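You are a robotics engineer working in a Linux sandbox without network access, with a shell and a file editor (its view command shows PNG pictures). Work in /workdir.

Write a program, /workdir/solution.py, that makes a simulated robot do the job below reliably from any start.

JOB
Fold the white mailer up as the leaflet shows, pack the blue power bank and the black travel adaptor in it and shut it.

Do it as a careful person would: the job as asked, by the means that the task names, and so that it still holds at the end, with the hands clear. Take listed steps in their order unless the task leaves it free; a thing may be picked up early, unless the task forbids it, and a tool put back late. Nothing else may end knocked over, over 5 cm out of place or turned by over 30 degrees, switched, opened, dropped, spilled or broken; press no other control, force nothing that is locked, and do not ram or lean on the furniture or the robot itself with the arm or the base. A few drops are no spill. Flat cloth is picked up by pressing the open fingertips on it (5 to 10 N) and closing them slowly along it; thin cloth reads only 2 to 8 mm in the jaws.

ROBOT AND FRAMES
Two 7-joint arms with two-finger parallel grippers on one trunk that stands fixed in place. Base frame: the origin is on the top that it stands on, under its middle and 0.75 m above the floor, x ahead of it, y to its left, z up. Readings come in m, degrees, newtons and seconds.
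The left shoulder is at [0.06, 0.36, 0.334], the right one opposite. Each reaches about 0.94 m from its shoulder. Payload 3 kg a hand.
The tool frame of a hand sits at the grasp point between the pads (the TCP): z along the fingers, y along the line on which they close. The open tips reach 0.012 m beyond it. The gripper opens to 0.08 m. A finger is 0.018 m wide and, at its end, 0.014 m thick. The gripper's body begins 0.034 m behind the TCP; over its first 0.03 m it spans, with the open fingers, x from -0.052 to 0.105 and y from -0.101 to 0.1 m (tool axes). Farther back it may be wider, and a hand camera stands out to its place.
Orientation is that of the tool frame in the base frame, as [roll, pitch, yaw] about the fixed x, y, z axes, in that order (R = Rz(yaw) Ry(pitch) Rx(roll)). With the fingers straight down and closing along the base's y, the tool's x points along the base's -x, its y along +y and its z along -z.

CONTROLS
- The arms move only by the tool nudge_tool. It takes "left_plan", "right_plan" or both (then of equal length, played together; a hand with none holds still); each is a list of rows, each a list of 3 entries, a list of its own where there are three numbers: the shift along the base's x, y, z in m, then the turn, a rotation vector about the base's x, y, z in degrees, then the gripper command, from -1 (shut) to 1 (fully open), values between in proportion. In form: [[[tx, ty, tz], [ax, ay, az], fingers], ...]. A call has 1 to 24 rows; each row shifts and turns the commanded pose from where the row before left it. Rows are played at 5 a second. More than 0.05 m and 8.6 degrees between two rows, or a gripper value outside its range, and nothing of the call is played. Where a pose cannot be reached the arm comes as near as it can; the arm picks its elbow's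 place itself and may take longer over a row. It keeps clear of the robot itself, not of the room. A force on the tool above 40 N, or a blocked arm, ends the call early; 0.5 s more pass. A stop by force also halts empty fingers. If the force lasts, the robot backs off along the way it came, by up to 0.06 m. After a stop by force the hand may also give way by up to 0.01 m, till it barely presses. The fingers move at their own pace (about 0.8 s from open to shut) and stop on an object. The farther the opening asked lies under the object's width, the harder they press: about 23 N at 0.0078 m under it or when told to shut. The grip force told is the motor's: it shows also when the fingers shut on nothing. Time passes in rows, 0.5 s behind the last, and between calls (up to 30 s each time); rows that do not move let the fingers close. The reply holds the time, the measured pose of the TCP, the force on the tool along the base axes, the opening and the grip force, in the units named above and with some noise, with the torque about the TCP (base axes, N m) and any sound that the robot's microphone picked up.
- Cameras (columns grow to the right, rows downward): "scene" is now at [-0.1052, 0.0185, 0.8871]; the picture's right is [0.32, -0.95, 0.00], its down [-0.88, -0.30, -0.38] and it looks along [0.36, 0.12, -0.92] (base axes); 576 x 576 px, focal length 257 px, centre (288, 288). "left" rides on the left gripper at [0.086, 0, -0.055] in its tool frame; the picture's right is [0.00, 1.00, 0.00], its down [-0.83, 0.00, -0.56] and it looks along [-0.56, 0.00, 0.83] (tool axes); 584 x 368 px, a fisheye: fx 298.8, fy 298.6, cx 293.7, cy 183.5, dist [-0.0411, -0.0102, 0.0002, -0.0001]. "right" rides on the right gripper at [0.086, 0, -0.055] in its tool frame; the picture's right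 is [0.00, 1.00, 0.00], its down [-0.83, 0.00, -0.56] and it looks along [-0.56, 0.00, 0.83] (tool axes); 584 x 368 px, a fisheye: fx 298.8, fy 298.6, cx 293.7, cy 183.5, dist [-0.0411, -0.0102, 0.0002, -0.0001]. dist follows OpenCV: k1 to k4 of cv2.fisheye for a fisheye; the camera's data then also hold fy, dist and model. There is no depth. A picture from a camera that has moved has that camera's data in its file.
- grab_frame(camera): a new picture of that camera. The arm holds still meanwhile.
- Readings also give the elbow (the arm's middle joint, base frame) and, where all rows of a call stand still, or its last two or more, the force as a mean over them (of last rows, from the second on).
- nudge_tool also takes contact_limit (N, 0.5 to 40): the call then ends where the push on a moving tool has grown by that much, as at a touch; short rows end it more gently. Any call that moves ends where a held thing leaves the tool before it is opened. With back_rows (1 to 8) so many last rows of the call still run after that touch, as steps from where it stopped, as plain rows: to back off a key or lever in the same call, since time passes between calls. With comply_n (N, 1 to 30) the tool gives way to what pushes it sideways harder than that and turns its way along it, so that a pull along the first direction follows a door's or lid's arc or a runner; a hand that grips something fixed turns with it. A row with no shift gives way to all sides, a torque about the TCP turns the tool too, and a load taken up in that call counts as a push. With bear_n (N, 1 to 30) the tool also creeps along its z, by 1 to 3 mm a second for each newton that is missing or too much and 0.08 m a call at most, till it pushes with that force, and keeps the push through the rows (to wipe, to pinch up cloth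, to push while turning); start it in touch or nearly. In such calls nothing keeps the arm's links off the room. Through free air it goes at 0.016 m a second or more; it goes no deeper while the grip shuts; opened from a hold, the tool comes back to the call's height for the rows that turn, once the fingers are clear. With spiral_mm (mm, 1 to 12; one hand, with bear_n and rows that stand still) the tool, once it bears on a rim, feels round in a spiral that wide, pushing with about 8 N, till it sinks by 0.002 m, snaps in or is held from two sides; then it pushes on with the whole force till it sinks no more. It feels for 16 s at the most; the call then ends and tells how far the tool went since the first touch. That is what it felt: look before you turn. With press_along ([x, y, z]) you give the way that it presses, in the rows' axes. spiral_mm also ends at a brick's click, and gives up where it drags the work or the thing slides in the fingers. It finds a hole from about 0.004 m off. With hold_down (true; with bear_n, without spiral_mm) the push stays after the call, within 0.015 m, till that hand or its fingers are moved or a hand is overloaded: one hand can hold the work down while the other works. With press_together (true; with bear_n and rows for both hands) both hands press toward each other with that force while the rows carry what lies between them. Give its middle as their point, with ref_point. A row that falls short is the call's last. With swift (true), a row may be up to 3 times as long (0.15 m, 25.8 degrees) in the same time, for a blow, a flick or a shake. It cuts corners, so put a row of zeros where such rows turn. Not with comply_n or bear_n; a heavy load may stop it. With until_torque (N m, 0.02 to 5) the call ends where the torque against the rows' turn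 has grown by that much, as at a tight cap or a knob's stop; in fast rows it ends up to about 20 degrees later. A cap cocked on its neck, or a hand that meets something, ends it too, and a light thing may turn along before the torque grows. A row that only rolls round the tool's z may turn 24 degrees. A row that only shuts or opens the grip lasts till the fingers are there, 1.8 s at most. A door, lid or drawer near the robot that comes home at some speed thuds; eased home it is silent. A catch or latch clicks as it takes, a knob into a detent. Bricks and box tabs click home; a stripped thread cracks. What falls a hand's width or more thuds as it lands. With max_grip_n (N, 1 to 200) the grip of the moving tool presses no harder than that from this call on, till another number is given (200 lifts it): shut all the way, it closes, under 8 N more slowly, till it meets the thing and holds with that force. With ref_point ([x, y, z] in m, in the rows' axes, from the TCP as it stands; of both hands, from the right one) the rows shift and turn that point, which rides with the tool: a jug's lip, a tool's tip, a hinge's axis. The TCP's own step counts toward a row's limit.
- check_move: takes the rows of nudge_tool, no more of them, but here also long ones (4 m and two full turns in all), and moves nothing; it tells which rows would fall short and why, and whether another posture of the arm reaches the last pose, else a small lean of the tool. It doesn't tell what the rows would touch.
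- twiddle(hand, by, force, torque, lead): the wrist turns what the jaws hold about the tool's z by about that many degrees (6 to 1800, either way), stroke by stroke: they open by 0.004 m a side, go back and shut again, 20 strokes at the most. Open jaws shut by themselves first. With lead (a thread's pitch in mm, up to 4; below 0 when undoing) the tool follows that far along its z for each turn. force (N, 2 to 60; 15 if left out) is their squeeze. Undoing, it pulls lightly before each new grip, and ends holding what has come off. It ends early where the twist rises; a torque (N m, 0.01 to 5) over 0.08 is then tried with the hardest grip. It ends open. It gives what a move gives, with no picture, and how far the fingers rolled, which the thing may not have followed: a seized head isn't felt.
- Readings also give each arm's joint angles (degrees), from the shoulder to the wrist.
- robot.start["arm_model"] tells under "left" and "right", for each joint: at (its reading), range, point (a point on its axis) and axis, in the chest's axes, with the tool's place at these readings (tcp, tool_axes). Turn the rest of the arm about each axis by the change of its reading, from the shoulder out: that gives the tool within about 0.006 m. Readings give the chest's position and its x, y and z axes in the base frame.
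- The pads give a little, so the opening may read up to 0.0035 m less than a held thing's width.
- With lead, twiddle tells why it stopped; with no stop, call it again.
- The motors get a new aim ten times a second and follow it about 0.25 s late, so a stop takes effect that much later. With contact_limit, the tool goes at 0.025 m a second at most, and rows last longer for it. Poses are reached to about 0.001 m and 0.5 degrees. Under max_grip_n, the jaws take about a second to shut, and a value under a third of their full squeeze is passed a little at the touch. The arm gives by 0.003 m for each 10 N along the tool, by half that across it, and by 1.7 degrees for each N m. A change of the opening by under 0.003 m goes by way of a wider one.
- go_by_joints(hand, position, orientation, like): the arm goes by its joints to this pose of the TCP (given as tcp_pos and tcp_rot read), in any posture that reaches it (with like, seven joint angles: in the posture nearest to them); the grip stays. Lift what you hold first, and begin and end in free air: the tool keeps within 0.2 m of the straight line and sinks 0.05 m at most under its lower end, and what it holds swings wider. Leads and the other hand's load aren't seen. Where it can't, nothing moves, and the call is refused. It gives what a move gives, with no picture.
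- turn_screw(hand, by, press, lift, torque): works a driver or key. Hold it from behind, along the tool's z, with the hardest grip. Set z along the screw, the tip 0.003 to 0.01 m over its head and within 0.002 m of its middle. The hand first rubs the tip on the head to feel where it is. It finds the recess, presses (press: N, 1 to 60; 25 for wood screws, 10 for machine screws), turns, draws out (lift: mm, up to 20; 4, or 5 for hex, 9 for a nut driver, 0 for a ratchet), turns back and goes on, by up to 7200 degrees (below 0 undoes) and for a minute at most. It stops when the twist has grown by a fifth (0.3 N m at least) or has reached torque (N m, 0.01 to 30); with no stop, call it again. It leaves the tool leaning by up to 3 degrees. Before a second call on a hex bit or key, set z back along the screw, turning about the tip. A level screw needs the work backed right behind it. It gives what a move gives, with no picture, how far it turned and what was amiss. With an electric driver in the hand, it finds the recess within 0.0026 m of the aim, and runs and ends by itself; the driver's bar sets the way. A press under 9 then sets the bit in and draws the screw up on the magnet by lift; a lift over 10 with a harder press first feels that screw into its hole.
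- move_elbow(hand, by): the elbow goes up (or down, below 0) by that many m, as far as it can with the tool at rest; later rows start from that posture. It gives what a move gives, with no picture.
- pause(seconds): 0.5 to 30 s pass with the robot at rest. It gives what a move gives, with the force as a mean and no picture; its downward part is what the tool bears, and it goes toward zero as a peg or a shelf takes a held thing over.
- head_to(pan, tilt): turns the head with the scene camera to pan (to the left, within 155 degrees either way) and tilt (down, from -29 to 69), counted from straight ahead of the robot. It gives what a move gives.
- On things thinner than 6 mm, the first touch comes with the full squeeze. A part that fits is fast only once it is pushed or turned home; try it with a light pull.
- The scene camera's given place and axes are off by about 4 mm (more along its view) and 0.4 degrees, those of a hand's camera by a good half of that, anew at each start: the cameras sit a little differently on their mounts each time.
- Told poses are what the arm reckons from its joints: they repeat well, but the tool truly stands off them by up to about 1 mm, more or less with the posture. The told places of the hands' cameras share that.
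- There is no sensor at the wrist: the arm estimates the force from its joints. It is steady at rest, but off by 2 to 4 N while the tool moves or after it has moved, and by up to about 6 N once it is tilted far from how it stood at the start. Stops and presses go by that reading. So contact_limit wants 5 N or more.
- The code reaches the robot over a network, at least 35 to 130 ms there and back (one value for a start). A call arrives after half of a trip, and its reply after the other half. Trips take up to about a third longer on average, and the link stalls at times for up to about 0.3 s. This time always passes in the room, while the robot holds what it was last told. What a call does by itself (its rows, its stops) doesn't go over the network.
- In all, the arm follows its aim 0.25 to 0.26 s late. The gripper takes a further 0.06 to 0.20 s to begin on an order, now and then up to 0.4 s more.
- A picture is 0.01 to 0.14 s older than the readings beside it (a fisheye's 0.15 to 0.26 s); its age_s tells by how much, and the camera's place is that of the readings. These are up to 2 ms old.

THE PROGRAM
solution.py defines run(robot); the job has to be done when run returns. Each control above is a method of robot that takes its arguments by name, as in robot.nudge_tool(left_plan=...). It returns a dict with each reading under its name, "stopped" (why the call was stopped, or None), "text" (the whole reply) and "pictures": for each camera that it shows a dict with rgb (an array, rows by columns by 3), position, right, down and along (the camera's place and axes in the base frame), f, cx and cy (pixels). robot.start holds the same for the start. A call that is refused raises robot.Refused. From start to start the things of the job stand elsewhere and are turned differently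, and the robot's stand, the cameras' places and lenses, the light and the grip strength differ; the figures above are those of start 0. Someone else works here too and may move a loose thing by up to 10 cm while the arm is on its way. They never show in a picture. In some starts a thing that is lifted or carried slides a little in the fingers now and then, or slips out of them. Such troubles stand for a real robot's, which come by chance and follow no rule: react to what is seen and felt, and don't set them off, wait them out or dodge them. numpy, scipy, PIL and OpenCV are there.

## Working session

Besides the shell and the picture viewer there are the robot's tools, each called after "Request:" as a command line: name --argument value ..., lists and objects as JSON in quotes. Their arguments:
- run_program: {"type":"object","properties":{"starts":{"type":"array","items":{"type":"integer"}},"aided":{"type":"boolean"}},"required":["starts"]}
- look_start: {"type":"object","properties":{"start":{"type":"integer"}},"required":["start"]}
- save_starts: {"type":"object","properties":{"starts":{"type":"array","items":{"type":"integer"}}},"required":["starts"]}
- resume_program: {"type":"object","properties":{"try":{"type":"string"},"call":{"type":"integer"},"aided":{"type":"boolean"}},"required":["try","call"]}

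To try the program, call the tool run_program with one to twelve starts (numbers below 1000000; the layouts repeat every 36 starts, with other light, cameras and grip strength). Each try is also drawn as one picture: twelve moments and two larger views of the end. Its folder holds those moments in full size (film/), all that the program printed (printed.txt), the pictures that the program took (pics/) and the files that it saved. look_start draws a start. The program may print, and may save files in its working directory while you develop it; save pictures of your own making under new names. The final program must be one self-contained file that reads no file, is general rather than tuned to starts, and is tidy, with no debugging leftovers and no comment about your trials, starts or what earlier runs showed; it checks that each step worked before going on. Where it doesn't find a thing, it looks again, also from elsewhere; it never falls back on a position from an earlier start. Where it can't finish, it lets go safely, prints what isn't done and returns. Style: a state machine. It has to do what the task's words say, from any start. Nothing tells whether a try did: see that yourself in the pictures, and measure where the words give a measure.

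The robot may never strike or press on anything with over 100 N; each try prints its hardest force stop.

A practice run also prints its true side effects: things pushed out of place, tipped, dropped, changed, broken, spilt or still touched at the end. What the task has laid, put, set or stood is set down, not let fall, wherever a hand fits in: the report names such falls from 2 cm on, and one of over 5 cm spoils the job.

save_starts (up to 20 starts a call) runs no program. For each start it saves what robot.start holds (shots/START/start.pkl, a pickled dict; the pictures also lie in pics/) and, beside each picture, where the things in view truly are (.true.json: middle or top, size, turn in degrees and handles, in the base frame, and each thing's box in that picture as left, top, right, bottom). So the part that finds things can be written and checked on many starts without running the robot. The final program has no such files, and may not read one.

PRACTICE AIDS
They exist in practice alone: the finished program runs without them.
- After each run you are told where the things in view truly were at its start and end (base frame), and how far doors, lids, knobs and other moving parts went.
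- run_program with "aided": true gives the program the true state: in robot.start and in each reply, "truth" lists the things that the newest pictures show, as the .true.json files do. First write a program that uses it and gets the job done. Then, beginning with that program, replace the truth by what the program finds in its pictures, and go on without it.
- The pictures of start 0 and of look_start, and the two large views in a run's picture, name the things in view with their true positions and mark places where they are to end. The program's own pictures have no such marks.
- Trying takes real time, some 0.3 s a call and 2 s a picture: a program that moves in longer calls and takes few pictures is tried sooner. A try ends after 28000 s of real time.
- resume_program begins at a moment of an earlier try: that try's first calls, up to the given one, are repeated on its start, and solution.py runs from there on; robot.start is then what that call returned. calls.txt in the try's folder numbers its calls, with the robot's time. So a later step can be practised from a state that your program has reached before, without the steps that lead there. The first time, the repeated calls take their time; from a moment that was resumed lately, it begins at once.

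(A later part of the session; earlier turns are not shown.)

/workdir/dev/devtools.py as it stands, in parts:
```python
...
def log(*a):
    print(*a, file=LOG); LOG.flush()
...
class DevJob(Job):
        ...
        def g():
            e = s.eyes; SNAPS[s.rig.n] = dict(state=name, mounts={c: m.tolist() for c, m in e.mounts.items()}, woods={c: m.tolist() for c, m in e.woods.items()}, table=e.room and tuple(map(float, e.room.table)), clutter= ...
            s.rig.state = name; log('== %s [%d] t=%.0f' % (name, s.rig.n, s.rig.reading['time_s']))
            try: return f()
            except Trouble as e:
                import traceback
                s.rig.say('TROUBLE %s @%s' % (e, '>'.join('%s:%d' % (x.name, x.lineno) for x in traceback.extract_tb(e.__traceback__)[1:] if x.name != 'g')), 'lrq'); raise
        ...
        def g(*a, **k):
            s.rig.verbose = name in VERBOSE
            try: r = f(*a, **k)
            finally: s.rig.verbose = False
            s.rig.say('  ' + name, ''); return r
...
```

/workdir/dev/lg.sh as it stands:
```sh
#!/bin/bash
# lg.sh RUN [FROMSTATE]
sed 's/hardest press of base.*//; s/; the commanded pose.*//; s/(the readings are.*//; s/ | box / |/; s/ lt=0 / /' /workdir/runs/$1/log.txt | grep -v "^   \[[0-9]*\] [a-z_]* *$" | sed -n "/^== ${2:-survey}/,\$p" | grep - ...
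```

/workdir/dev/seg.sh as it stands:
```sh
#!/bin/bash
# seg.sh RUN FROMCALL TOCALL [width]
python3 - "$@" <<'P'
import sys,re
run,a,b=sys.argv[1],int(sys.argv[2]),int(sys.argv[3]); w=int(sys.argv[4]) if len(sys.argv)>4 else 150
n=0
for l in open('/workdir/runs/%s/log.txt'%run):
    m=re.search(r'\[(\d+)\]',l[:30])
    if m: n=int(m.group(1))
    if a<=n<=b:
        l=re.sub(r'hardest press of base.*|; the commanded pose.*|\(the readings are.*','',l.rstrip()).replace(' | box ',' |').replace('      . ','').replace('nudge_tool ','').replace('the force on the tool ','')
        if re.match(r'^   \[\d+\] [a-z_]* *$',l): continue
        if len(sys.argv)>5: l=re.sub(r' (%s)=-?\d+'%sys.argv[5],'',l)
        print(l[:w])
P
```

```bash
cd /workdir; X='L|T|lw|rw|lbe|lfe'; echo 60; dev/seg.sh 069_start60 343 406 130 $X; echo 52; dev/seg.sh 069_start52 476 509 130 $X
```

```text
60
[343] t=618 | l [300,166,83] F[1,1,10] g28 |297,74,-90 B=76 F=75 rbe=88 rfe=85
[344] t=619 | l [299,166,80] F[3,1,12] g20 |297,74,-90 B=80 F=78 rbe=88 rfe=85
[345] t=620 | l [299,166,78] F[3,2,14] g11 |297,74,-90 B=83 F=81 rbe=88 rfe=85
[346] t=621 | l [299,166,76] F[2,2,16] g5 |297,74,-90 B=86 F=83 rbe=88 rfe=85
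[346]   gather_ears t=621 |297,74,-90 B=86 F=83 rbe=88 rfe=85
[350] SHAPE2 0.88 err 0.3,-0.2,-0.0  t=624 |297,74,-90 B=86 F=83 rbe=88 rfe=85
[351] t=627 | r [298,-188,16] F[-2,-2,-1] g0 |297,74,-90 B=86 F=83 rfe=85
[352] t=629 | r [298,-187,12] F[-4,-4,10] g0 |297,74,-90 B=86 F=83 rfe=85
[353] t=630 | r [298,-187,13] F[-2,-2,0] g0 |297,74,-90 B=86 F=83 rfe=85
   [354] stopped in row 11 (right hand): changed by as much as was asked
[356] t=636 | r [298,-179,13] F[-4,-10,2] g0 |297,74,-90 B=86 F=82 rfe=85
[357] t=638 | r [298,-178,25] F[-2,-8,1] g0 |297,75,-90 B=86 F=82 rfe=85 ri=4 rt=4
[358] t=642 | r [300,-176,19] F[1,-8,2] g0 |297,76,-89 B=86 F=82 rfe=85 ri=4 rt=4
[359] t=647 | r [300,-74,142] F[0,-2,1] g0 |297,76,-89 B=86 F=82 rbe=88 rfe=85 ri=13 ro=52 rt=25
[361] t=651 | r [300,-161,112] F[0,0,1] g0 |297,76,-89 B=86 F=82 rfe=85 ro=22 rt=9
[361]   lift_side t=651 |297,76,-89 B=86 F=82 rfe=85 ro=22 rt=9
[364] SHAPE2 0.89 err -0.2,-0.5,0.0  t=652 |297,76,-89 B=86 F=82 rbe=88 rfe=85 ro=22 rt=9
[365] t=656 | r [306,-189,54] F[2,-2,1] g0 |297,76,-89 B=86 F=82 rbe=88 ro=22 rt=9
[366] t=661 | r [304,-21,140] F[0,-1,2] g0 |297,76,-89 B=86 F=82 rbe=89 rfe=88 ri=8 ro=83 rt=20
[367] t=662 | r [304,-30,141] F[-1,-1,0] g16 |297,76,-89 B=86 F=82 rbe=89 rfe=89 ri=6 ro=85 rt=18
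[368] t=664 | r [304,-38,140] F[-1,-2,0] g32 |297,76,-89 B=86 F=82 rbe=89 rfe=89 ri=6 ro=86 rt=16
[369] t=665 | r [304,-45,140] F[0,-1,0] g48 |297,76,-89 B=86 F=82 rbe=89 rfe=89 ri=5 ro=86 rt=16
[370] t=666 | r [304,-54,140] F[-2,-1,0] g65 |297,76,-89 B=86 F=82 rbe=89 rfe=89 ri=5 ro=87 rt=16
[371] t=670 | r [303,-4,77] F[0,-1,3] g65 |297,76,-89 B=86 F=83 rbe=90 rfe=90 ri=36 ro=90 rt=72
[372] t=671 | r [303,1,77] F[1,-1,1] g56 |297,76,-89 B=86 F=83 rbe=90 rfe=90 ri=35 ro=90 rt=73
[373] t=673 | r [303,5,77] F[1,-1,1] g48 |297,76,-89 B=86 F=83 rbe=90 rfe=90 ri=34 ro=90 rt=74
[374] t=674 | r [303,5,46] F[0,2,1] g48 |297,76,-89 B=86 F=83 rbe=90 rfe=90 ri=57 ro=90 rt=81
[375] t=676 | r [303,1,46] F[1,1,1] g40 |297,76,-89 B=86 F=83 rbe=90 rfe=90 ri=62 ro=90 rt=82
[376] t=677 | r [303,-3,47] F[0,2,1] g35 |297,76,-89 B=86 F=83 rbe=90 rfe=89 ri=69 ro=89 rt=81
   [377] stopped in row 4 (right hand): the held thing left the tool
[379] t=682 | r [302,-8,44] F[-1,2,2] g24 |300,78,-91 B=91 F=84 rbe=90 rfe=89 ri=82 ro=89 rt=82
[380] t=684 | r [302,-9,45] F[1,1,1] g20 |300,77,-91 B=91 F=84 rbe=90 rfe=90 ri=86 ro=89 rt=82
[381] t=686 | r [302,-11,47] F[2,4,2] g18 |301,76,-91 tilt(1, 0.003) B=91 F=83 rbe=90 rfe=90 ri=89 ro=89 rt=80
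[382] t=687 | r [303,-12,49] F[2,2,2] g14 |301,75,-90 tilt(1, 0.003) B=91 F=83 rbe=90 rfe=90 ri=101 ro=90 rt=72
[383] t=688 | r [302,-14,51] F[3,1,0] g10 |300,75,-91 tilt(1, 0.004) B=91 F=83 rbe=90 rfe=90 ri=111 ro=90 rt=69
[384] t=690 | r [302,-14,51] F[0,2,0] g14 |300,75,-91 tilt(1, 0.004) B=91 F=83 rbe=90 rfe=90 ri=107 ro=90 rt=69
[385] t=692 | r [302,-14,51] F[1,-3,1] g10 |301,76,-91 tilt(1, 0.003) B=91 F=83 rbe=90 rfe=90 ri=111 ro=90 rt=69
[391] t=699 | r [301,-14,51] F[-1,1,-1] g14 |301,76,-91 B=91 F=83 rbe=90 rfe=90 ri=108 ro=90 rt=68
[392] t=701 | r [301,-13,51] F[0,-2,0] g10 |301,76,-91 B=91 F=83 rbe=90 rfe=90 ri=111 ro=90 rt=69
[398] t=709 | r [302,-14,51] F[0,2,-1] g14 |302,76,-90 B=91 F=83 rbe=90 rfe=90 ri=109 ro=90 rt=68
[399] t=712 | r [301,-13,51] F[-1,0,1] g9 |302,77,-90 B=91 F=83 rbe=90 rfe=90 ri=111 ro=90 rt=69
[406] t=721 | r [301,-13,199] F[-1,0,-1] g30 |303,77,-90 B=91 F=81 ri=82 ro=88 rt=60
[406]   roll_side t=721 |303,77,-90 B=91 F=81 ri=82 ro=88 rt=60
52
[476] t=881 | r [309,-190,53] F[-1,-1,-1] g0 |297,75,-88 B=83 F=81 rbe=88 ro=23 rt=9
[477] t=886 | r [304,-23,140] F[-1,-1,0] g0 |297,75,-88 B=83 F=81 rbe=88 rfe=88 ri=7 ro=84 rt=18
[478] t=888 | r [304,-31,140] F[-1,0,0] g16 |297,75,-88 B=83 F=82 rbe=89 rfe=89 ri=6 ro=85 rt=16
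[479] t=889 | r [304,-39,140] F[-1,-1,1] g32 |297,75,-88 B=83 F=82 rbe=89 rfe=89 ri=5 ro=86 rt=16
[480] t=890 | r [305,-47,140] F[-1,-1,0] g48 |297,75,-88 B=83 F=82 rbe=89 rfe=89 ri=5 ro=86 rt=15
[481] t=892 | r [305,-55,140] F[0,-2,1] g65 |297,75,-88 B=83 F=82 rbe=89 rfe=89 ri=5 ro=87 rt=15
[482] t=896 | r [304,-5,77] F[-1,-1,2] g65 |297,75,-88 B=83 F=82 rbe=95 rfe=95 ri=32 ro=91 rt=76
[483] t=897 | r [303,-1,77] F[-1,-1,1] g56 |297,75,-88 B=83 F=82 rbe=89 rfe=89 ri=31 ro=87 rt=79
[484] t=898 | r [303,3,77] F[0,-1,1] g48 |297,75,-88 B=83 F=82 rbe=90 rfe=92 ri=30 ro=89 rt=79
[485] t=900 | r [303,3,46] F[-1,1,2] g48 |297,75,-88 B=83 F=82 rbe=89 rfe=89 ri=63 ro=88 rt=77
[486] t=901 | r [303,-1,47] F[-1,1,1] g40 |297,75,-88 B=83 F=82 rbe=89 rfe=89 ri=69 ro=88 rt=76
[487] t=903 | r [304,-4,46] F[-1,2,1] g32 |297,75,-88 B=83 F=82 rbe=89 rfe=89 ri=79 ro=89 rt=75
[488] t=905 | r [304,-9,46] F[-2,2,0] g25 |297,75,-88 B=83 F=82 rbe=89 rfe=89 ri=90 ro=89 rt=73
[489] t=906 | r [304,-10,46] F[-1,1,-1] g20 |297,75,-88 B=83 F=82 rbe=89 rfe=89 ri=94 ro=89 rt=73
[490] t=908 | r [304,-12,49] F[-1,3,-1] g16 |297,75,-88 B=83 F=82 rbe=89 rfe=89 ri=100 ro=89 rt=72
[491] t=909 | r [304,-13,50] F[-1,4,0] g13 |297,75,-88 B=83 F=82 rbe=90 rfe=90 ri=104 ro=90 rt=71
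[492] t=911 | r [304,-14,52] F[0,1,1] g9 |297,75,-88 tilt(1, 0.002) B=83 F=83 rbe=90 rfe=90 ri=112 ro=90 rt=68
[493] t=912 | r [304,-14,52] F[0,1,0] g14 |297,75,-88 B=83 F=82 rbe=90 rfe=90 ri=109 ro=90 rt=66
[494] t=915 | r [304,-14,52] F[0,-3,1] g9 |297,75,-88 B=83 F=83 rbe=90 rfe=90 ri=114 ro=90 rt=65
[497] t=919 | r [304,-14,52] F[0,2,-2] g14 |297,75,-88 B=83 F=82 rbe=90 rfe=90 ri=111 ro=90 rt=64
[498] t=922 | r [304,-14,52] F[0,-3,0] g9 |297,75,-88 B=83 F=83 rbe=90 rfe=90 ri=115 ro=90 rt=65
[501] t=926 | r [304,-14,52] F[1,2,-1] g14 |297,75,-88 B=83 F=82 rbe=90 rfe=90 ri=112 ro=90 rt=64
[502] t=928 | r [304,-14,52] F[1,-3,1] g9 |297,75,-88 B=83 F=83 rbe=90 rfe=90 ri=115 ro=90 rt=64
[509] t=936 | r [303,-14,201] F[0,1,-1] g30 |297,76,-88 B=83 F=83 rbe=88 ri=69 rt=42
[509]   roll_side t=936 |297,76,-88 B=83 F=83 rbe=88 ri=69 rt=42
```

```bash
cd /workdir; X='L|T|lw|rw|lbe|lfe'; n=$(grep -m1 "^== right_side" runs/069_start39/log.txt | sed 's/.*\[\([0-9]*\)\].*/\1/'); dev/seg.sh 069_start39 $((n+25)) $((n+68)) 130 $X
```

```text
[456] t=852 | r [306,-162,113] F[1,1,0] g0 |298,75,-88 B=86 F=84 ro=21 rt=9
[456]   lift_side t=852 |298,75,-88 B=86 F=84 ro=21 rt=9
[459] SHAPE2 0.79 err 0.1,-1.3,0.2 F+5 rbe-5 t=854 |298,75,-88 B=86 F=84 rbe=88 rfe=85 ro=21 rt=9
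[460] t=857 | r [312,-191,54] F[2,0,0] g0 |298,75,-88 B=86 F=84 ro=21 rt=9
[461] t=862 | r [306,-24,140] F[1,-1,0] g0 |298,75,-88 B=86 F=84 rbe=89 rfe=88 ri=7 ro=84 rt=18
[462] t=864 | r [306,-31,141] F[0,1,0] g16 |298,75,-88 B=86 F=84 rbe=89 rfe=89 ri=6 ro=85 rt=17
[463] t=865 | r [307,-40,141] F[1,1,1] g32 |298,75,-88 B=86 F=84 rbe=89 rfe=89 ri=5 ro=86 rt=16
[464] t=866 | r [306,-48,141] F[2,0,0] g48 |298,75,-88 B=86 F=84 rbe=89 rfe=89 ri=5 ro=86 rt=15
[465] t=867 | r [307,-56,141] F[1,1,0] g65 |298,75,-88 B=86 F=84 rbe=89 rfe=89 ri=5 ro=86 rt=15
[466] t=871 | r [305,-6,78] F[2,0,4] g65 |298,75,-88 B=86 F=84 rbe=90 rfe=90 ri=18 ro=90 rt=88
[467] t=872 | r [305,-2,77] F[2,0,3] g56 |298,75,-88 B=86 F=84 rbe=90 rfe=90 ri=18 ro=90 rt=89
[468] t=874 | r [305,2,77] F[1,-2,2] g48 |298,75,-88 B=86 F=84 rbe=90 rfe=90 ri=17 ro=90 rt=89
[469] t=876 | r [305,2,47] F[0,2,3] g48 |298,75,-88 B=86 F=84 rbe=90 rfe=90 ri=47 ro=90 rt=91
[470] t=877 | r [305,-1,47] F[1,3,1] g40 |298,75,-88 B=86 F=84 rbe=90 rfe=90 ri=53 ro=90 rt=91
[471] t=878 | r [305,-5,47] F[1,2,1] g32 |298,75,-88 B=86 F=84 rbe=90 rfe=90 ri=61 ro=90 rt=91
[472] t=880 | r [305,-9,46] F[0,3,1] g24 |298,75,-88 B=86 F=84 rbe=90 rfe=90 ri=72 ro=90 rt=91
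[473] t=882 | r [305,-10,47] F[0,6,-1] g20 |297,75,-88 B=86 F=84 rbe=90 rfe=89 ri=75 ro=89 rt=90
[474] t=884 | r [305,-12,48] F[0,4,-1] g17 |297,75,-88 tilt(1, 0.002) B=86 F=84 rbe=90 rfe=89 ri=89 ro=89 rt=80
   [475] stopped in row 4 (right hand): the held thing left the tool
[477] t=890 | r [305,-15,50] F[2,1,0] g12 |297,74,-88 B=87 F=84 rbe=90 rfe=90 ri=108 ro=90 rt=70
[478] t=891 | r [305,-16,51] F[1,3,0] g9 |297,74,-88 B=87 F=84 rbe=90 rfe=90 ri=110 ro=90 rt=70
[479] t=892 | r [305,-16,52] F[1,0,0] g14 |297,74,-88 B=87 F=84 rbe=90 rfe=90 ri=110 ro=90 rt=69
[480] t=894 | r [305,-16,52] F[1,-3,0] g9 |297,74,-88 B=87 F=85 rbe=90 rfe=90 ri=111 ro=90 rt=69
   [482]  heard: click, click
[483] t=898 | r [305,-16,51] F[1,0,-1] g14 |297,74,-88 B=87 F=85 rbe=90 rfe=90 ri=100 ro=90 rt=79
[485] t=901 | r [305,-16,201] F[0,1,0] g30 |297,74,-88 B=87 F=85 ri=100 rt=79
[485]   roll_side t=901 |297,74,-88 B=87 F=85 ri=100 rt=79
== right_side [486] t=903
[493] SHAPE3 0.84 err 0.2,0.4,0.1 F+6 t=910 |297,74,-88 B=87 F=84 rbe=90 rfe=90 ri=100 ro=90 rt=79
== left_side [493] t=910
```

```bash
cd /workdir; cat > tmp/clk.py <<'E'
import re,glob,sys
for f in sorted(glob.glob('/workdir/runs/%s_*/log.txt'%sys.argv[1])):
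    L=open(f).read().split('\n'); out=[]; on=False
    for l in L:
        m=re.match(r'\[(\d+)\]       \. t=\d+ \| (l|r) \[(.*?)\] F\[(.*?)\] g(\d+) \| box (\S+)(.*)',l)
        if m:
            h=m.group(2); A=dict(re.findall(r'(\w+)=(-?\d+)',m.group(7))); z=int(m.group(3).split(',')[2]); g=int(m.group(5))
            if 45<z<54 and g<=17 and int(A.get(h+'o',0))>85:
                if not out: out.append('%s F%s B%s'%(h,A.get('F'),A.get('B')))
                out.append('%s:g%d %s/%s/%s'%(m.group(1)[-2:],g,A.get(h+'o'),A.get(h+'t'),A.get(h+'i'))); last=A
        elif 'click' in l and out: out.append('<%s %s>'%(re.search(r'\[(\d+)\]',l).group(1)[-2:],'C'*l.count('click')))
        elif ('roll_side t' in l or 'TROUBLE' in l) and out: print(f[23:-8], ' '.join(out[:1]+out[2:])[:200], 'end F%s B%s'%(last.get('F'),last.get('B'))); out=[]
E
python3 tmp/clk.py 069
```

```text
36 r F85 B87 53:g13 90/72/102 54:g10 90/70/108 55:g14 90/70/108 56:g9 90/68/112 <60 CC> 60:g14 90/83/97 end F86 B87
36 l F90 B86 19:g9 90/72/108 <20 CC> 20:g14 90/80/99 end F90 B86
37 r F86 B87 95:g12 90/70/107 96:g9 90/72/108 97:g14 90/76/104 98:g9 90/77/104 <00 CC> 01:g14 90/80/100 end F86 B88
37 l F90 B88 91:g12 90/70/108 92:g10 90/69/110 93:g14 90/70/108 94:g9 90/75/105 97:g14 90/78/101 98:g9 90/79/101 <99 CC> 00:g14 90/80/100 end F90 B87
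39 r F84 B86 77:g12 90/70/108 78:g9 90/70/110 79:g14 90/69/110 80:g9 90/69/111 <82 CC> 83:g14 90/79/100 end F85 B87
39 l F90 B87 41:g13 90/72/102 42:g9 90/69/111 43:g14 90/71/104 46:g9 90/79/102 <48 CC> 49:g14 90/80/100 end F90 B86
41 r F86 B88 23:g13 90/72/102 24:g9 90/69/111 25:g14 90/71/105 26:g9 90/75/105 <28 CC> 29:g14 90/80/99 end F86 B88
41 l F90 B88 91:g12 90/70/105 92:g9 90/70/110 93:g14 90/72/101 94:g12 90/70/104 00:g14 90/71/104 01:g12 90/70/105 07:g14 90/71/104 08:g12 90/69/106 end F90 B87
45 r F86 B86 89:g10 90/70/108 90:g14 90/70/108 91:g10 90/69/109 97:g14 90/70/108 98:g9 90/69/111 <00 CC> 01:g14 90/80/100 end F86 B86
45 l F90 B86 47:g10 90/69/110 48:g14 90/69/109 49:g9 90/70/110 <50 CC> 51:g15 90/80/99 end F90 B86
52 r F82 B83 91:g13 90/71/104 92:g9 90/68/112 93:g14 90/66/109 94:g9 90/65/114 97:g14 90/64/111 98:g9 90/65/115 01:g14 90/64/112 02:g9 90/64/115 end F83 B83
60 r F83 B91 83:g10 90/69/111 84:g14 90/69/107 85:g10 90/69/111 91:g14 90/68/108 92:g10 90/69/111 98:g14 90/68/109 99:g9 90/69/111 end F83 B91
62 r F86 B88 37:g9 90/75/105 <38 CC> 38:g14 90/80/99 end F86 B88
62 l F90 B88 23:g10 90/75/105 24:g14 90/80/100 <25 CC> 25:g9 90/81/100 26:g14 90/81/98 end F89 B86
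63 r F86 B87 79:g10 90/69/110 80:g14 90/69/110 81:g10 90/71/109 <82 CC> 83:g14 90/80/99 end F86 B88
63 l F90 B86 29:g10 90/71/109 30:g14 90/70/109 31:g9 90/70/110 <33 CC> 34:g14 90/80/99 end F90 B86
65 r F87 B89 77:g10 90/78/102 <78 CC> 78:g14 90/80/99 end F87 B89
65 l F90 B88 37:g9 90/71/109 <38 CC> 38:g14 90/80/99 end F90 B87
```

```bash
cd /workdir; dev/lg.sh 069_start41 left_side 230 | head -24; X='L|T|lw|rw|rbe|rfe|ro|rt|ri'; n=$(grep -m1 "^== left_side" runs/069_start41/log.txt | sed 's/.*\[\([0-9]*\)\].*/\1/'); dev/seg.sh 069_start41 $((n+8)) $((n+62)) 130 $X
```

```text
[453] SHAPE2 0.85 err 0.5,-0.6,0.1  t=820 |323,-57,-90 B=88 F=90 L=-81 T=58 lbe=84 lfe=83 lw=86 rbe=90 rfe=90 ri=99 ro=90 rt=80 rw=87
   [455] nudge_tool stopped in row 5 (left hand): the force on the tool passed its limit at 40 N 
   [459] nudge_tool stopped in row 10 (left hand): the force on the tool changed by as much as was asked
[466]   lift_side t=850 |323,-57,-90 B=88 F=90 lbe=86 lfe=85 lo=27 lt=5 rbe=90 rfe=90 ri=99 ro=90 rt=80
[469] SHAPE2 0.88 err -0.2,0.2,-0.0 lfe-6 t=851 |323,-57,-90 B=88 F=90 L=-81 T=58 lbe=86 lfe=85 lo=27 lt=5 lw=86 rbe=90 rfe=90 ri=99 ro=90 rt=80 rw=87
   [482] nudge_tool stopped in row 4 (left hand): the held thing left the tool
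   [486] nudge_tool stopped in row 4 (left hand): the held thing left the tool
   [489] nudge_tool stopped in row 4 (left hand): the held thing left the tool
[515]   roll_side t=925 |323,-57,-90 B=87 F=90 lbe=88 lfe=87 li=60 lo=51 lt=54 lw=86 rfe=90 ri=99 ro=90 rt=80
[526] SHAPE3 0.86 err 1.2,-0.4,0.1 lfe-85 lbe-80 PERR t=938 |279,-1,-90 B=87 F=90 L=-81 T=58 lbe=88 lfe=87 li=60 lo=51 lt=54 lw=86 rbe=90 rfe=90 ri=99 ro=90 rt=80 rw=87
[541] SHAPE2 0.79 err -0.5,0.0,0.2  t=956 |322,-56,-90 B=87 F=90 L=-81 T=58 lbe=88 lfe=87 li=60 lo=51 lt=54 lw=86 rbe=90 rfe=90 ri=99 ro=90 rt=80 rw=87
   [551] nudge_tool stopped in row 3 (left hand): the force on the tool passed its limit at 49 N 
   [553] nudge_tool stopped in row 7 (left hand): the force on the tool passed its limit at 46 N 
   [555] nudge_tool stopped in row 14 (left hand): the force on the tool passed its limit at 43 N 
[563] TROUBLE a move was stopped or fell short @left_side:2178>fold_left_side:1960>fold_side:1946>roll_side:1899>must:2247>must:285 t=995 | l [420,360,260] F[0,0,-1] g67 q[0,-28,0,158,0,50,0] | r [218,-70,200] F[2,-1,-2] g30 q[58,
[570] SHAPE3 0.89 err 0.8,-0.3,0.4  t=1001 |280,0,-90 B=87 F=90 L=-80 T=58 lbe=88 lfe=87 li=52 lo=47 lt=59 lw=86 rbe=90 rfe=90 ri=99 ro=90 rt=80 rw=87
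[585] SHAPE2 0.85 err -0.4,-0.9,0.1  t=1019 |322,-55,-90 B=87 F=90 L=-81 T=58 lbe=88 lfe=87 li=52 lo=47 lt=59 lw=86 rbe=90 rfe=90 ri=99 ro=90 rt=80 rw=87
   [595] nudge_tool stopped in row 3 (left hand): the force on the tool passed its limit at 45 N 
   [597] nudge_tool stopped in row 7 (left hand): the force on the tool passed its limit at 44 N 
   [599] nudge_tool stopped in row 14 (left hand): the force on the tool passed its limit at 42 N 
[607] TROUBLE a move was stopped or fell short @left_side:2178>fold_left_side:1960>fold_side:1946>roll_side:1899>must:2247>must:285 t=1060 | l [420,360,260] F[0,0,0] g66 q[0,-28,0,158,0,50,0] | r [218,-70,200] F[2,-1,-2] g30 q[58,
[614] SHAPE3 0.90 err 0.5,-0.4,-0.0  t=1066 |279,1,-90 B=87 F=90 L=-80 T=58 lbe=88 lfe=86 li=51 lo=45 lt=59 lw=86 rbe=90 rfe=90 ri=99 ro=90 rt=80 rw=87
[629] SHAPE2 0.86 err -1.5,2.3,-0.5 lo+5 t=1084 |322,-55,-90 B=87 F=90 L=-80 T=58 lbe=88 lfe=87 li=51 lo=45 lt=59 lw=86 rbe=90 rfe=90 ri=99 ro=90 rt=80 rw=87
   [638] nudge_tool stopped in row 1 (left hand): the force on the tool passed its limit at 40 N 
[447]   take_front t=812 |295,74,-88 B=88 F=90 lbe=84 lfe=83
[453] SHAPE2 0.85 err 0.5,-0.6,0.1  t=820 |323,-57,-90 B=88 F=90 lbe=84 lfe=83
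[454] t=823 | l [321,204,15] F[0,0,1] g0 |323,-57,-90 B=88 F=90 lbe=84 lfe=83
   [455] stopped in row 5 (left hand): passed its limit at 40 N 
[457] t=828 | l [321,204,12] F[-1,2,10] g0 |323,-57,-90 B=88 F=90 lbe=84 lfe=83
[458] t=829 | l [321,204,12] F[0,0,0] g0 |323,-57,-90 B=88 F=90 lbe=84 lfe=83
   [459] stopped in row 10 (left hand): changed by as much as was asked
[461] t=834 | l [321,197,13] F[1,6,-2] g0 |323,-57,-90 B=88 F=90 lbe=84 lfe=83
[462] t=836 | l [321,195,25] F[0,6,0] g0 |323,-57,-90 B=88 F=90 lbe=84 lfe=83 li=3 lo=2 lt=4
[463] t=840 | l [323,194,19] F[2,8,0] g0 |323,-58,-90 B=88 F=90 lbe=84 lfe=83 li=5 lt=5
[464] t=845 | l [323,92,142] F[0,2,0] g0 |323,-58,-90 F=90 lbe=86 lfe=87 li=11 lo=58 lt=16
[466] t=850 | l [323,179,113] F[-1,-1,0] g0 |323,-57,-90 B=88 F=90 lbe=86 lfe=85 lo=27 lt=5
[466]   lift_side t=850 |323,-57,-90 B=88 F=90 lbe=86 lfe=85 lo=27 lt=5
[469] SHAPE2 0.88 err -0.2,0.2,-0.0 lfe-6 t=851 |323,-57,-90 B=88 F=90 lbe=86 lfe=85 lo=27 lt=5
[470] t=854 | l [328,208,53] F[0,0,0] g0 |323,-57,-90 B=88 F=90 lbe=86 lfe=85 lo=27 lt=5
[471] t=860 | l [328,41,140] F[0,2,-1] g0 |323,-57,-90 B=88 F=90 lbe=89 lfe=89 li=6 lo=88 lt=11
[472] t=861 | l [328,50,140] F[-1,0,0] g16 |323,-57,-90 B=88 F=90 lbe=89 lfe=90 li=5 lo=88 lt=10
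[473] t=862 | l [328,57,141] F[0,0,-1] g32 |323,-57,-90 B=88 F=90 lbe=89 lfe=90 li=5 lo=89 lt=10
[474] t=863 | l [328,66,141] F[-1,0,0] g48 |323,-57,-90 B=88 F=90 lbe=89 lfe=90 li=5 lo=89 lt=10
[475] t=865 | l [328,74,140] F[0,0,-1] g65 |323,-57,-90 B=88 F=90 lbe=90 lfe=90 li=4 lo=89 lt=9
[476] t=868 | l [328,24,77] F[0,0,2] g65 |324,-57,-90 B=88 F=90 lbe=90 lfe=90 li=11 lo=90 lt=94
[477] t=870 | l [328,20,77] F[0,0,0] g56 |324,-57,-90 B=88 F=90 lbe=90 lfe=90 li=9 lo=90 lt=96
[478] t=871 | l [328,16,77] F[0,0,1] g48 |324,-57,-90 B=88 F=90 lbe=90 lfe=90 li=8 lo=90 lt=97
[479] t=873 | l [328,15,46] F[-1,-1,1] g48 |324,-57,-90 B=88 F=90 lbe=90 lfe=90 li=37 lo=90 lt=100
[480] t=874 | l [328,19,47] F[0,-1,0] g40 |324,-58,-90 B=88 F=90 lbe=90 lfe=90 li=44 lo=90 lt=99
[481] t=876 | l [328,23,46] F[-1,-2,0] g32 |323,-57,-90 B=88 F=90 lbe=90 lfe=90 li=52 lo=90 lt=99
   [482] stopped in row 4 (left hand): the held thing left the tool
[484] t=880 | l [328,26,45] F[-1,-2,1] g25 |323,-57,-90 B=88 F=90 lbe=90 lfe=90 li=62 lo=90 lt=99
[485] t=882 | l [328,28,46] F[-1,0,-1] g21 |323,-56,-90 B=88 F=90 lbe=90 lfe=90 li=72 lo=89 lt=92
   [486] stopped in row 4 (left hand): the held thing left the tool
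[488] t=886 | l [327,30,48] F[0,-3,0] g16 |322,-57,-90 B=88 F=90 lbe=90 lfe=90 li=94 lo=89 lt=76
   [489] stopped in row 4 (left hand): the held thing left the tool
[491] t=890 | l [327,32,50] F[-1,1,0] g12 |323,-57,-90 B=88 F=90 lbe=90 lfe=90 li=105 lo=90 lt=70
[492] t=892 | l [328,33,51] F[0,2,-3] g9 |323,-57,-90 B=87 F=90 lbe=90 lfe=90 li=110 lo=90 lt=70
[493] t=893 | l [328,32,52] F[0,-2,1] g14 |322,-56,-90 B=87 F=90 lbe=90 lfe=90 li=101 lo=90 lt=72
[494] t=895 | l [328,32,52] F[1,3,-1] g12 |323,-57,-90 B=87 F=90 lbe=90 lfe=90 li=104 lo=90 lt=70
[500] t=904 | l [328,32,51] F[1,-2,1] g14 |323,-57,-90 B=87 F=90 lbe=90 lfe=90 li=104 lo=90 lt=71
[501] t=906 | l [328,32,51] F[0,3,0] g12 |323,-57,-90 B=87 F=90 lbe=90 lfe=90 li=105 lo=90 lt=70
```

```bash
cd /workdir; cat > tmp/gat.py <<'E'
import re,glob,sys
for f in sorted(glob.glob('/workdir/runs/%s_*/log.txt'%sys.argv[1])):
    L=[l for l in open(f).read().split('\n') if not l.startswith('   [')]
    for i,l in enumerate(L):
        if 'gather_ears t' in l:
            o=[]
            for k in L[i-7:i]:
                m=re.match(r'\[(\d+)\]       \. t=\d+ \| (l|r) \[(.*?)\] F\[(.*?)\] g(\d+) \| box (\S+)(.*)',k)
                if m:
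                    A=dict(re.findall(r'(\w+)=(-?\d+)',m.group(7))); o.append('g%s z%s f%s %s/%s'%(m.group(5),m.group(3).split(',')[2],m.group(4).split(',')[2],A.get('F'),A.get('B')))
            print(f[23:-8],' | '.join(o),'ears',A.get('lfe'),A.get('lbe')); break
E
python3 tmp/gat.py 069; X='L|T|lw|rw|rbe|rfe|ro|rt|ri'; grep -n "did not stay" runs/069_start{37,45,62,63}/log.txt | cut -c1-60
```

```text
36 g44 z95 f0 75/68 | g43 z86 f10 75/68 | g36 z85 f10 75/72 | g27 z83 f13 75/76 | g20 z81 f14 78/79 | g11 z78 f16 81/83 | g5 z76 f20 84/85 ears 86 86
37 g43 z95 f1 77/67 | g43 z86 f10 77/68 | g36 z84 f13 77/71 | g27 z83 f12 77/76 | g20 z80 f13 78/78 | g10 z78 f16 82/82 | g6 z76 f17 84/84 ears 87 86
39 g44 z95 f0 75/68 | g44 z86 f9 75/68 | g35 z84 f10 75/73 | g28 z83 f10 75/76 | g19 z80 f14 78/80 | g11 z78 f16 80/83 | g5 z75 f18 84/86 ears 87 86
41 g44 z94 f1 76/68 | g43 z86 f10 76/68 | g36 z84 f11 76/72 | g27 z83 f12 76/76 | g19 z80 f13 78/79 | g11 z78 f17 81/83 | g5 z76 f16 83/85 ears 87 87
45 g44 z94 f-1 77/67 | g43 z87 f11 77/67 | g36 z84 f10 77/72 | g27 z83 f11 77/76 | g19 z80 f13 79/79 | g11 z78 f15 82/83 | g5 z76 f17 84/85 ears 86 84
52 g44 z94 f-1 73/65 | g44 z87 f13 73/65 | g35 z85 f10 73/69 | g28 z83 f13 73/72 | g20 z81 f15 76/76 | g10 z79 f15 79/80 | g4 z76 f18 82/82 ears 85 86
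60 g44 z95 f0 75/68 | g44 z86 f11 75/68 | g35 z84 f10 75/73 | g28 z83 f10 75/76 | g20 z80 f12 78/80 | g11 z78 f14 81/83 | g5 z76 f16 83/86 ears 86 86
62 g44 z95 f-1 73/68 | g43 z86 f9 73/68 | g36 z85 f9 72/72 | g27 z83 f13 74/76 | g19 z81 f12 77/79 | g10 z78 f16 80/83 | g3 z75 f16 83/87 ears 87 87
63 g44 z95 f1 77/67 | g43 z87 f13 77/67 | g36 z85 f12 77/71 | g27 z83 f13 77/76 | g19 z80 f14 80/80 | g11 z78 f14 82/83 | g4 z75 f16 85/86 ears 86 84
65 g44 z94 f-1 77/69 | g43 z86 f11 77/70 | g36 z84 f11 78/74 | g27 z82 f13 77/78 | g19 z80 f14 80/82 | g10 z77 f14 83/85 | g3 z75 f15 86/88 ears 86 86
runs/069_start37/log.txt:194:[645] TROUBLE the side did not 
runs/069_start45/log.txt:143:[449] TROUBLE the side did not 
runs/069_start62/log.txt:189:[582] TROUBLE the side did not 
runs/069_start63/log.txt:139:[431] TROUBLE the side did not 
```

```bash
cd /workdir; X='L|T|lw|rw|rbe|rfe|ro|rt|ri|lbe|lfe|F|B'; for p in "37 645" "45 449" "62 582" "63 431"; do set -- $p; echo "-- $1"; dev/seg.sh 069_start$1 $(($2-24)) $(($2-8)) 120 $X | grep -v "drop_front\|SHAPE2.*lo="; done
```

```text
-- 37
[625] SHAPE2 0.94 err 0.7,-0.9,0.1  t=1125 |322,-57,-90
[626] t=1128 | l [322,204,15] F[2,3,1] g0 |322,-57,-90
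[627] t=1130 | l [322,203,12] F[1,3,7] g0 |322,-57,-90
[628] t=1131 | l [322,204,13] F[1,3,0] g0 |322,-57,-90
   [629] stopped in row 10 (left hand): changed by as much as was asked
[631] t=1136 | l [321,195,13] F[4,10,0] g0 |322,-58,-90
[632] t=1138 | l [321,194,25] F[5,11,0] g0 |322,-58,-90 li=4 lt=4
[633] t=1141 | l [323,193,20] F[3,10,2] g0 |322,-59,-90 li=5 lt=5
[634] t=1147 | l [323,91,142] F[3,6,3] g0 |323,-58,-90 li=13 lo=51 lt=26
[636] t=1151 | l [322,178,113] F[2,2,1] g0 |323,-58,-90 lo=22 lt=10
[636]   lift_side t=1151 |323,-58,-90 lo=22 lt=10
-- 45
[425] SHAPE2 0.94 err 1.4,0.0,0.1  t=722 |323,-57,-90
[426] t=725 | l [324,205,15] F[0,-2,0] g0 |323,-56,-90
[427] t=727 | l [323,205,12] F[-3,-2,8] g0 |323,-56,-90
[428] t=728 | l [323,205,13] F[-2,-2,-2] g0 |323,-56,-90
   [429] stopped in row 10 (left hand): changed by as much as was asked
[431] t=733 | l [323,197,13] F[0,7,1] g0 |323,-56,-90
[432] t=734 | l [323,196,25] F[0,8,-2] g0 |323,-57,-90 li=5 lt=5
   [433] stopped in row 5 (left hand): passed its limit at 40 N 
   [435] stopped in row 4 (left hand): passed its limit at 40 N 
[437] t=743 | l [325,192,18] F[-1,0,1] g0 |322,-56,-90
[438] t=748 | l [325,93,141] F[-1,-1,-2] g0 |322,-56,-90
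[440] t=752 | l [324,178,113] F[-1,-2,-2] g0 |322,-56,-90
[440]   lift_side t=752 |322,-56,-90
-- 62
[562] SHAPE2 0.87 err 0.6,0.3,0.4  t=1016 |323,-59,-90
[563] t=1019 | l [322,204,16] F[-2,1,-1] g0 |323,-59,-90
[564] t=1021 | l [323,203,12] F[-4,1,9] g0 |323,-59,-90
[565] t=1022 | l [323,203,13] F[-2,-1,-2] g0 |322,-59,-90
   [566] stopped in row 11 (left hand): changed by as much as was asked
[568] t=1027 | l [323,195,14] F[-1,8,-1] g0 |323,-58,-90
[569] t=1028 | l [322,194,26] F[2,9,-2] g0 |323,-59,-90 li=5 lt=5
[570] t=1032 | l [325,192,20] F[0,9,0] g0 |323,-59,-91 li=5 lt=5
[571] t=1037 | l [325,90,143] F[-1,4,2] g0 |323,-59,-91 li=14 lo=52 lt=25
[573] t=1042 | l [324,177,114] F[-1,-1,-2] g0 |323,-58,-91 lo=23 lt=8
[573]   lift_side t=1042 |323,-58,-91 lo=23 lt=8
-- 63
[407] SHAPE2 0.92 err 1.4,0.2,-0.2  t=691 |321,-57,-90
[408] t=694 | l [321,204,16] F[1,0,1] g0 |322,-57,-90
[409] t=696 | l [321,204,13] F[-1,1,10] g0 |322,-57,-90
[410] t=697 | l [321,204,13] F[0,0,1] g0 |322,-57,-90
   [411] stopped in row 11 (left hand): changed by as much as was asked
[413] t=702 | l [321,195,14] F[2,8,0] g0 |321,-58,-90
[414] t=703 | l [320,194,25] F[0,4,0] g0 |321,-58,-90 li=4 lt=4
   [415] stopped in row 5 (left hand): passed its limit at 40 N 
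   [417] stopped in row 4 (left hand): passed its limit at 40 N 
[419] t=712 | l [322,193,20] F[1,9,1] g0 |321,-59,-90 li=4 lt=4
[420] t=717 | l [322,90,142] F[2,0,-1] g0 |323,-57,-90 lo=5 lt=9
[422] t=721 | l [321,177,112] F[0,-1,1] g0 |323,-57,-90 lo=5 lt=9
[422]   lift_side t=721 |323,-57,-90 lo=5 lt=9
```

```bash
cd /workdir; cat > tmp/lif.py <<'E'
import re,glob,sys
for f in sorted(glob.glob('/workdir/runs/%s_*/log.txt'%sys.argv[1])):
    L=open(f).read().split('\n')
    for i,l in enumerate(L):
        if ' lift_side t' in l:
            o=[]; K=[k for k in L[i-16:i] if '      . ' in k][-6:]
            for k in K:
                m=re.match(r'\[(\d+)\]       \. t=\d+ \| (l|r) \[(.*?)\] F\[(.*?)\] g(\d+) \| box (\S+)(.*)',k)
                if m:
                    h=m.group(2); A=dict(re.findall(r'(\w+)=(-?\d+)',m.group(7))); P=list(map(int,m.group(3).split(','))); b=list(map(int,m.group(6).split(',')))
                    o.append('X%d z%d f%d %s/%s/%s'%(abs(P[1]-b[1]),P[2],abs(int(m.group(4).split(',')[1])),A.get(h+'o',0),A.get(h+'t',0),A.get(h+'i',0)))
            print(f[23:-8],h,m.group(6),' | '.join(o[:-1]),'>',o[-1].split()[-1])
E
python3 tmp/lif.py 069
```

```text
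36 r 296,75,-89 X261 z13 f1 0/0/0 | X253 z13 f7 0/0/0 | X253 z25 f6 0/4/4 | X252 z19 f9 0/4/4 | X151 z142 f1 50/27/13 > 21/11/0
36 l 323,-57,-90 X262 z12 f1 0/0/0 | X254 z13 f5 0/0/0 | X253 z26 f3 3/3/2 | X252 z20 f5 0/5/5 | X150 z143 f1 61/12/10 > 28/2/0
37 r 299,73,-89 X263 z13 f0 0/0/0 | X253 z13 f8 0/0/0 | X253 z25 f5 0/4/4 | X252 z19 f7 0/4/4 | X151 z142 f1 51/25/14 > 21/10/0
37 l 323,-58,-90 X261 z13 f3 0/0/0 | X253 z13 f10 0/0/0 | X252 z25 f11 0/4/4 | X252 z20 f10 0/5/5 | X149 z142 f6 51/26/13 > 22/10/0
39 r 298,75,-88 X261 z13 f2 0/0/0 | X253 z13 f8 0/0/0 | X252 z25 f6 0/4/4 | X252 z19 f9 0/4/4 | X150 z143 f2 52/25/14 > 21/9/0
39 l 323,-58,-90 X262 z13 f2 0/0/0 | X254 z13 f8 0/0/0 | X252 z26 f10 0/5/5 | X252 z20 f11 0/4/5 | X149 z143 f3 52/26/14 > 24/8/0
41 r 296,75,-88 X261 z13 f2 0/0/0 | X253 z13 f8 0/0/0 | X252 z25 f8 0/4/4 | X253 z20 f8 0/4/4 | X151 z142 f3 51/26/14 > 21/10/0
41 l 323,-57,-90 X261 z12 f0 0/0/0 | X254 z13 f6 0/0/0 | X252 z25 f6 2/4/3 | X252 z19 f8 0/5/5 | X150 z142 f2 58/16/11 > 27/5/0
45 r 304,73,-85 X262 z13 f2 0/0/0 | X253 z13 f5 0/0/0 | X252 z26 f6 0/4/4 | X251 z19 f8 0/4/4 | X150 z142 f0 55/20/12 > 25/7/0
45 l 322,-56,-90 X261 z13 f2 0/0/0 | X253 z13 f7 0/0/0 | X253 z25 f8 0/5/5 | X248 z18 f0 0/0/0 | X149 z141 f1 0/0/0 > 0/0/0
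45 l 323,-54,-90 X260 z12 f0 0/0/0 | X254 z12 f4 0/0/0 | X253 z25 f6 0/4/4 | X252 z19 f8 0/5/5 | X150 z141 f1 50/28/14 > 22/10/0
52 r 297,75,-88 X261 z13 f1 0/0/0 | X253 z13 f7 0/0/0 | X252 z26 f8 0/4/4 | X251 z19 f9 0/4/4 | X149 z143 f3 51/26/14 > 23/9/0
60 r 297,76,-89 X261 z13 f2 0/0/0 | X253 z13 f10 0/0/0 | X253 z25 f8 0/4/4 | X252 z19 f8 0/4/4 | X150 z142 f2 52/25/13 > 22/9/0
60 r 297,74,-90 X262 z12 f0 12/46/66 | X247 z14 f1 12/46/66 | X245 z26 f1 12/46/66 | X244 z20 f1 12/46/66 | X144 z142 f1 12/46/66 > 12/46/66
62 r 296,76,-90 X260 z12 f1 0/0/0 | X254 z13 f5 0/0/0 | X253 z25 f5 0/4/3 | X252 z19 f9 0/4/5 | X150 z143 f2 52/25/14 > 22/9/0
62 l 323,-58,-91 X262 z13 f1 0/0/0 | X253 z14 f8 0/0/0 | X253 z26 f9 0/5/5 | X251 z20 f9 0/5/5 | X149 z143 f4 52/25/14 > 23/8/0
63 r 304,73,-85 X261 z14 f2 0/0/0 | X253 z14 f9 0/0/0 | X251 z26 f9 0/4/4 | X251 z19 f9 0/4/4 | X149 z142 f2 50/28/13 > 22/10/0
63 l 323,-57,-90 X261 z13 f0 0/0/0 | X253 z14 f8 0/0/0 | X252 z25 f4 0/4/4 | X252 z20 f9 0/4/4 | X147 z142 f0 5/9/0 > 5/9/0
63 l 322,-55,-90 X261 z13 f0 7/12/0 | X250 z14 f8 0/22/7 | X248 z24 f2 5/22/6 | X246 z19 f4 4/27/9 | X145 z141 f2 54/28/9 > 24/13/0
65 r 298,75,-88 X261 z13 f2 0/0/0 | X253 z13 f9 0/0/0 | X252 z24 f8 0/3/3 | X252 z19 f6 0/4/4 | X150 z142 f4 51/25/14 > 21/9/0
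65 l 323,-57,-90 X261 z13 f0 0/0/0 | X253 z13 f6 0/0/0 | X252 z25 f6 2/3/3 | X251 z19 f8 0/5/5 | X150 z142 f1 53/24/11 > 24/9/0
```

```bash
cd /workdir; X='T|lw|rw|rbe|rfe|ro|rt|ri'; dev/seg.sh 069_start37 637 640 200 $X; dev/seg.sh 069_start62 574 577 200 $X; for s in 45 63; do grep "TROUBLE a move" runs/069_start$s/log.txt | cut -c1-330; n=$(grep -m1 "TROUBLE a move" runs/069_start$s/log.txt | sed 's/^\[\([0-9]*\)\].*/\1/'); dev/seg.sh 069_start$s $((n-22)) $((n-1)) 150 "$X|L|lbe|lfe" | tail -12; done; grep -h PERR runs/069_start{36,39,62,63,65}/log.txt | sed 's/ | box / |/' | cut -c1-200
```

```text
[639] SHAPE2 0.77 err 0.4,0.9,-0.7 lfe-6 lo-10 t=1152 |323,-58,-90 B=88 F=90 L=-79 lbe=85 lfe=85 lo=22 lt=10
[576] SHAPE2 0.74 err 0.9,1.4,-0.3 lo-12 t=1043 |323,-58,-90 B=88 F=90 L=-82 lbe=86 lfe=85 lo=23 lt=8
[489] TROUBLE a move was stopped or fell short @left_side:2178>fold_left_side:1960>fold_side:1937>lift_side:1868>must:2247>must:285 t=814 | l [420,360,260] F[-2,0,-1] g0 q[1,-28,-1,158,-1,50,1] | r [219,-71,200] F[-1,0,1] g30 q[58,-26,4,167,3,39,-31] | box 279,1,-90 B=86 F=90 L=-80 lbe=80 lfe=82 lw=86 rbe=90 ri=100 ro=90 rt=80 r
[470] SHAPE2 0.92 err 2.3,-0.7,0.2  t=785 |322,-55,-90 B=86 F=90
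[471] t=787 | l [322,205,15] F[0,-1,-1] g0 |322,-55,-90 B=86 F=90
[472] t=789 | l [322,205,12] F[-3,0,8] g0 |322,-55,-90 B=86 F=90
[473] t=790 | l [321,206,13] F[0,-1,-2] g0 |322,-55,-90 B=86 F=90
   [474] stopped in row 11 (left hand): changed by as much as was asked
[476] t=795 | l [322,198,14] F[0,7,-1] g0 |322,-55,-90 B=86 F=90
[477] t=797 | l [321,196,26] F[2,6,-1] g0 |322,-55,-90 B=86 F=90 li=6 lt=6
   [478] stopped in row 6 (left hand): passed its limit at 40 N 
   [480] stopped in row 4 (left hand): passed its limit at 40 N 
   [482] stopped in row 6 (left hand): passed its limit at 40 N 
[483] t=804 | l [325,192,25] F[-1,-1,-1] g0 |322,-55,-90 B=86 F=90
[471] TROUBLE a move was stopped or fell short @left_side:2178>fold_left_side:1960>fold_side:1937>lift_side:1868>must:2247>must:285 t=782 | l [420,360,260] F[0,0,0] g0 q[1,-28,-1,158,0,50,0] | r [218,-70,201] F[-3,0,0] g30 q[58,-26,4,167,3,39,-31] | box 279,1,-90 B=87 F=90 L=-80 lbe=78 lfe=82 lw=86 rbe=90 ri=99 ro=90 rt=80 rw=87
[452] SHAPE2 0.91 err 1.4,0.6,-0.1  t=753 |322,-55,-90 B=87 F=90 lo=5 lt=9
[453] t=756 | l [322,207,15] F[0,0,1] g0 |322,-55,-90 B=87 F=90 lo=5 lt=9
[454] t=758 | l [321,207,12] F[-2,1,10] g0 |322,-55,-90 B=87 F=90 lo=5 lt=9
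[455] t=759 | l [321,207,13] F[0,0,0] g0 |322,-55,-90 B=87 F=90 lo=5 lt=9
   [456] stopped in row 12 (left hand): changed by as much as was asked
[458] t=764 | l [322,196,14] F[1,4,2] g0 |322,-55,-90 B=87 F=90 li=3 lo=2 lt=16
[459] t=765 | l [321,194,25] F[0,0,0] g0 |322,-55,-90 B=87 F=90 li=2 lo=7 lt=15
   [460] stopped in row 5 (left hand): passed its limit at 40 N 
   [462] stopped in row 4 (left hand): passed its limit at 40 N 
   [464] stopped in row 7 (left hand): passed its limit at 40 N 
[465] t=773 | l [324,192,26] F[0,3,3] g0 |323,-57,-91 B=87 F=90 li=6 lo=3 lt=22
  packed {'blue ': -0.027, 'black': -0.06} true {'blue ': -0.027} PERR
[837] confirm False PERR t=1464 |284,-4,-88 B=91 F=89 L=91 T=88 lbe=90 li=100 lo=90 lt=80 ri=100 ro=90 rt=79 rw=89
[858] confirm False PERR t=1497 |284,-4,-88 B=91 F=89 L=91 T=88 lbe=90 li=100 lo=90 lt=80 ri=100 ro=90 rt=79 rw=89
  packed {'blue ': -0.028, 'black': -0.06} true {'blue ': -0.027} PERR
[703] confirm False PERR t=1140 |271,-2,-90 B=87 F=90 L=96 T=84 lbe=90 lfe=90 li=99 lo=90 lt=80 ri=99 ro=90 rt=80 rw=89
[808] confirm False PERR t=1298 |271,-2,-90 B=87 F=90 L=96 T=84 lbe=90 lfe=90 li=99 lo=90 lt=80 lw=89 rbe=90 ri=99 ro=90 rt=80 rw=89
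  packed {'black': -0.06} true {} PERR
  packed {'blue ': -0.027, 'black': -0.06} true {'blue ': -0.027} PERR
  packed {'blue ': -0.027, 'black': -0.06} true {'blue ': -0.027} PERR
```

```bash
cd /workdir; X='rbe|rfe|ro|rt|ri|lbe|lfe|lo|lt|li|lw|rw|F'; n=$(grep -m1 "raise_lid t" runs/069_start36/log.txt | sed 's/^\[\([0-9]*\)\].*/\1/'); dev/seg.sh 069_start36 $((n)) $((n+62)) 140 $X
```

```text
[590]   raise_lid t=1044 |275,-2,-91 B=87 L=-5 T=59
== lid [590] t=1044
[597] SHAPE3 0.83 err 1.4,-0.8,0.2  t=1052 |275,-2,-91 B=87 L=-5 T=59
[600] t=1060 | l [392,186,123] F[0,0,0] g50 |275,-2,-91 B=87 L=-5 T=59
[604] t=1064 | r [344,-4,261] F[0,-1,1] g44 |275,-2,-91 B=87 L=-5 T=59
[605] t=1066 | r [345,-4,204] F[3,-3,12] g44 |275,-2,-91 B=87 L=-10 T=104
[606] t=1068 | r [301,-3,197] F[-1,-1,4] g44 |278,-2,-91 tilt(14, 0.016) B=84 L=39 T=72
[607] t=1069 | r [285,-2,185] F[0,-1,5] g44 |279,-2,-91 tilt(18, 0.02) B=84 L=54 T=63
[608] t=1071 | r [270,-2,170] F[-2,-1,3] g48 |281,-2,-91 tilt(22, 0.024) B=84 L=68 T=62
[609] t=1072 | r [262,-2,156] F[-2,0,3] g51 |283,-2,-91 tilt(25, 0.028) B=84 L=80 T=60
[610] t=1075 | l [377,-4,81] F[9,3,20] g50 |284,-2,-91 tilt(27, 0.029) B=84 L=87 T=59
[611] t=1077 | l [360,-5,80] F[9,0,15] g50 |266,-2,-91 tilt(29, 0.031) B=84 L=88 T=52
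[612] t=1078 | r [262,-3,144] F[0,0,1] g52 |266,-2,-91 tilt(29, 0.031) B=84 L=88 T=52
[613] t=1079 | r [263,-2,136] F[0,-1,5] g52 |265,-2,-91 tilt(28, 0.03) B=84 L=88 T=58
[614] t=1080 | r [261,-2,133] F[-8,-5,18] g52 |264,-2,-91 tilt(27, 0.029) B=84 L=88 T=58
[615] t=1081 | r [258,-2,130] F[-8,-4,22] g53 |264,-2,-91 tilt(26, 0.028) B=84 L=88 T=58
[616] TROUBLE the lid met something @lid:2197>work_lid:2041>tuck_lid:2018>follow:2005 t=1084 | l [407,186,124] F[1,-1,-2] g50 q[32,15,-11,13
== lid [622] t=1090
[629] SHAPE3 0.82 err 4.1,-0.2,-0.0  t=1098 |294,-3,-90 B=84 L=38 T=60
[632] t=1106 | l [409,188,124] F[-1,0,0] g50 |294,-3,-90 B=84 L=38 T=60
[636] t=1110 | r [285,-3,245] F[0,0,1] g44 |294,-3,-90 B=84 L=38 T=60
[637] t=1112 | r [286,-3,184] F[0,1,1] g44 |294,-3,-90 B=84 L=38 T=66
[638] t=1113 | r [277,-3,178] F[2,0,2] g44 |294,-3,-90 B=84 L=42 T=64
[639] t=1116 | l [390,-2,74] F[2,0,0] g50 |294,-3,-90 B=84 L=42 T=63
[640] t=1118 | l [378,-2,74] F[3,0,-1] g50 |293,-3,-90 B=84 L=42 T=64
   [641]  right hand out of reach, approached as far as the arm can: row 2 (row 2: the arm would meet the other arm; short by 0.004 m and 0.
[641] t=1118 | r [278,-3,178] F[0,0,2] g44 |293,-3,-90 B=84 L=42 T=66
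[642] TROUBLE a move was stopped or fell short @lid:2197>work_lid:2041>tuck_lid:2018>follow:2003>must:2247>must:285 t=1122 | l [427,188,123]
== lid [648] t=1128
```

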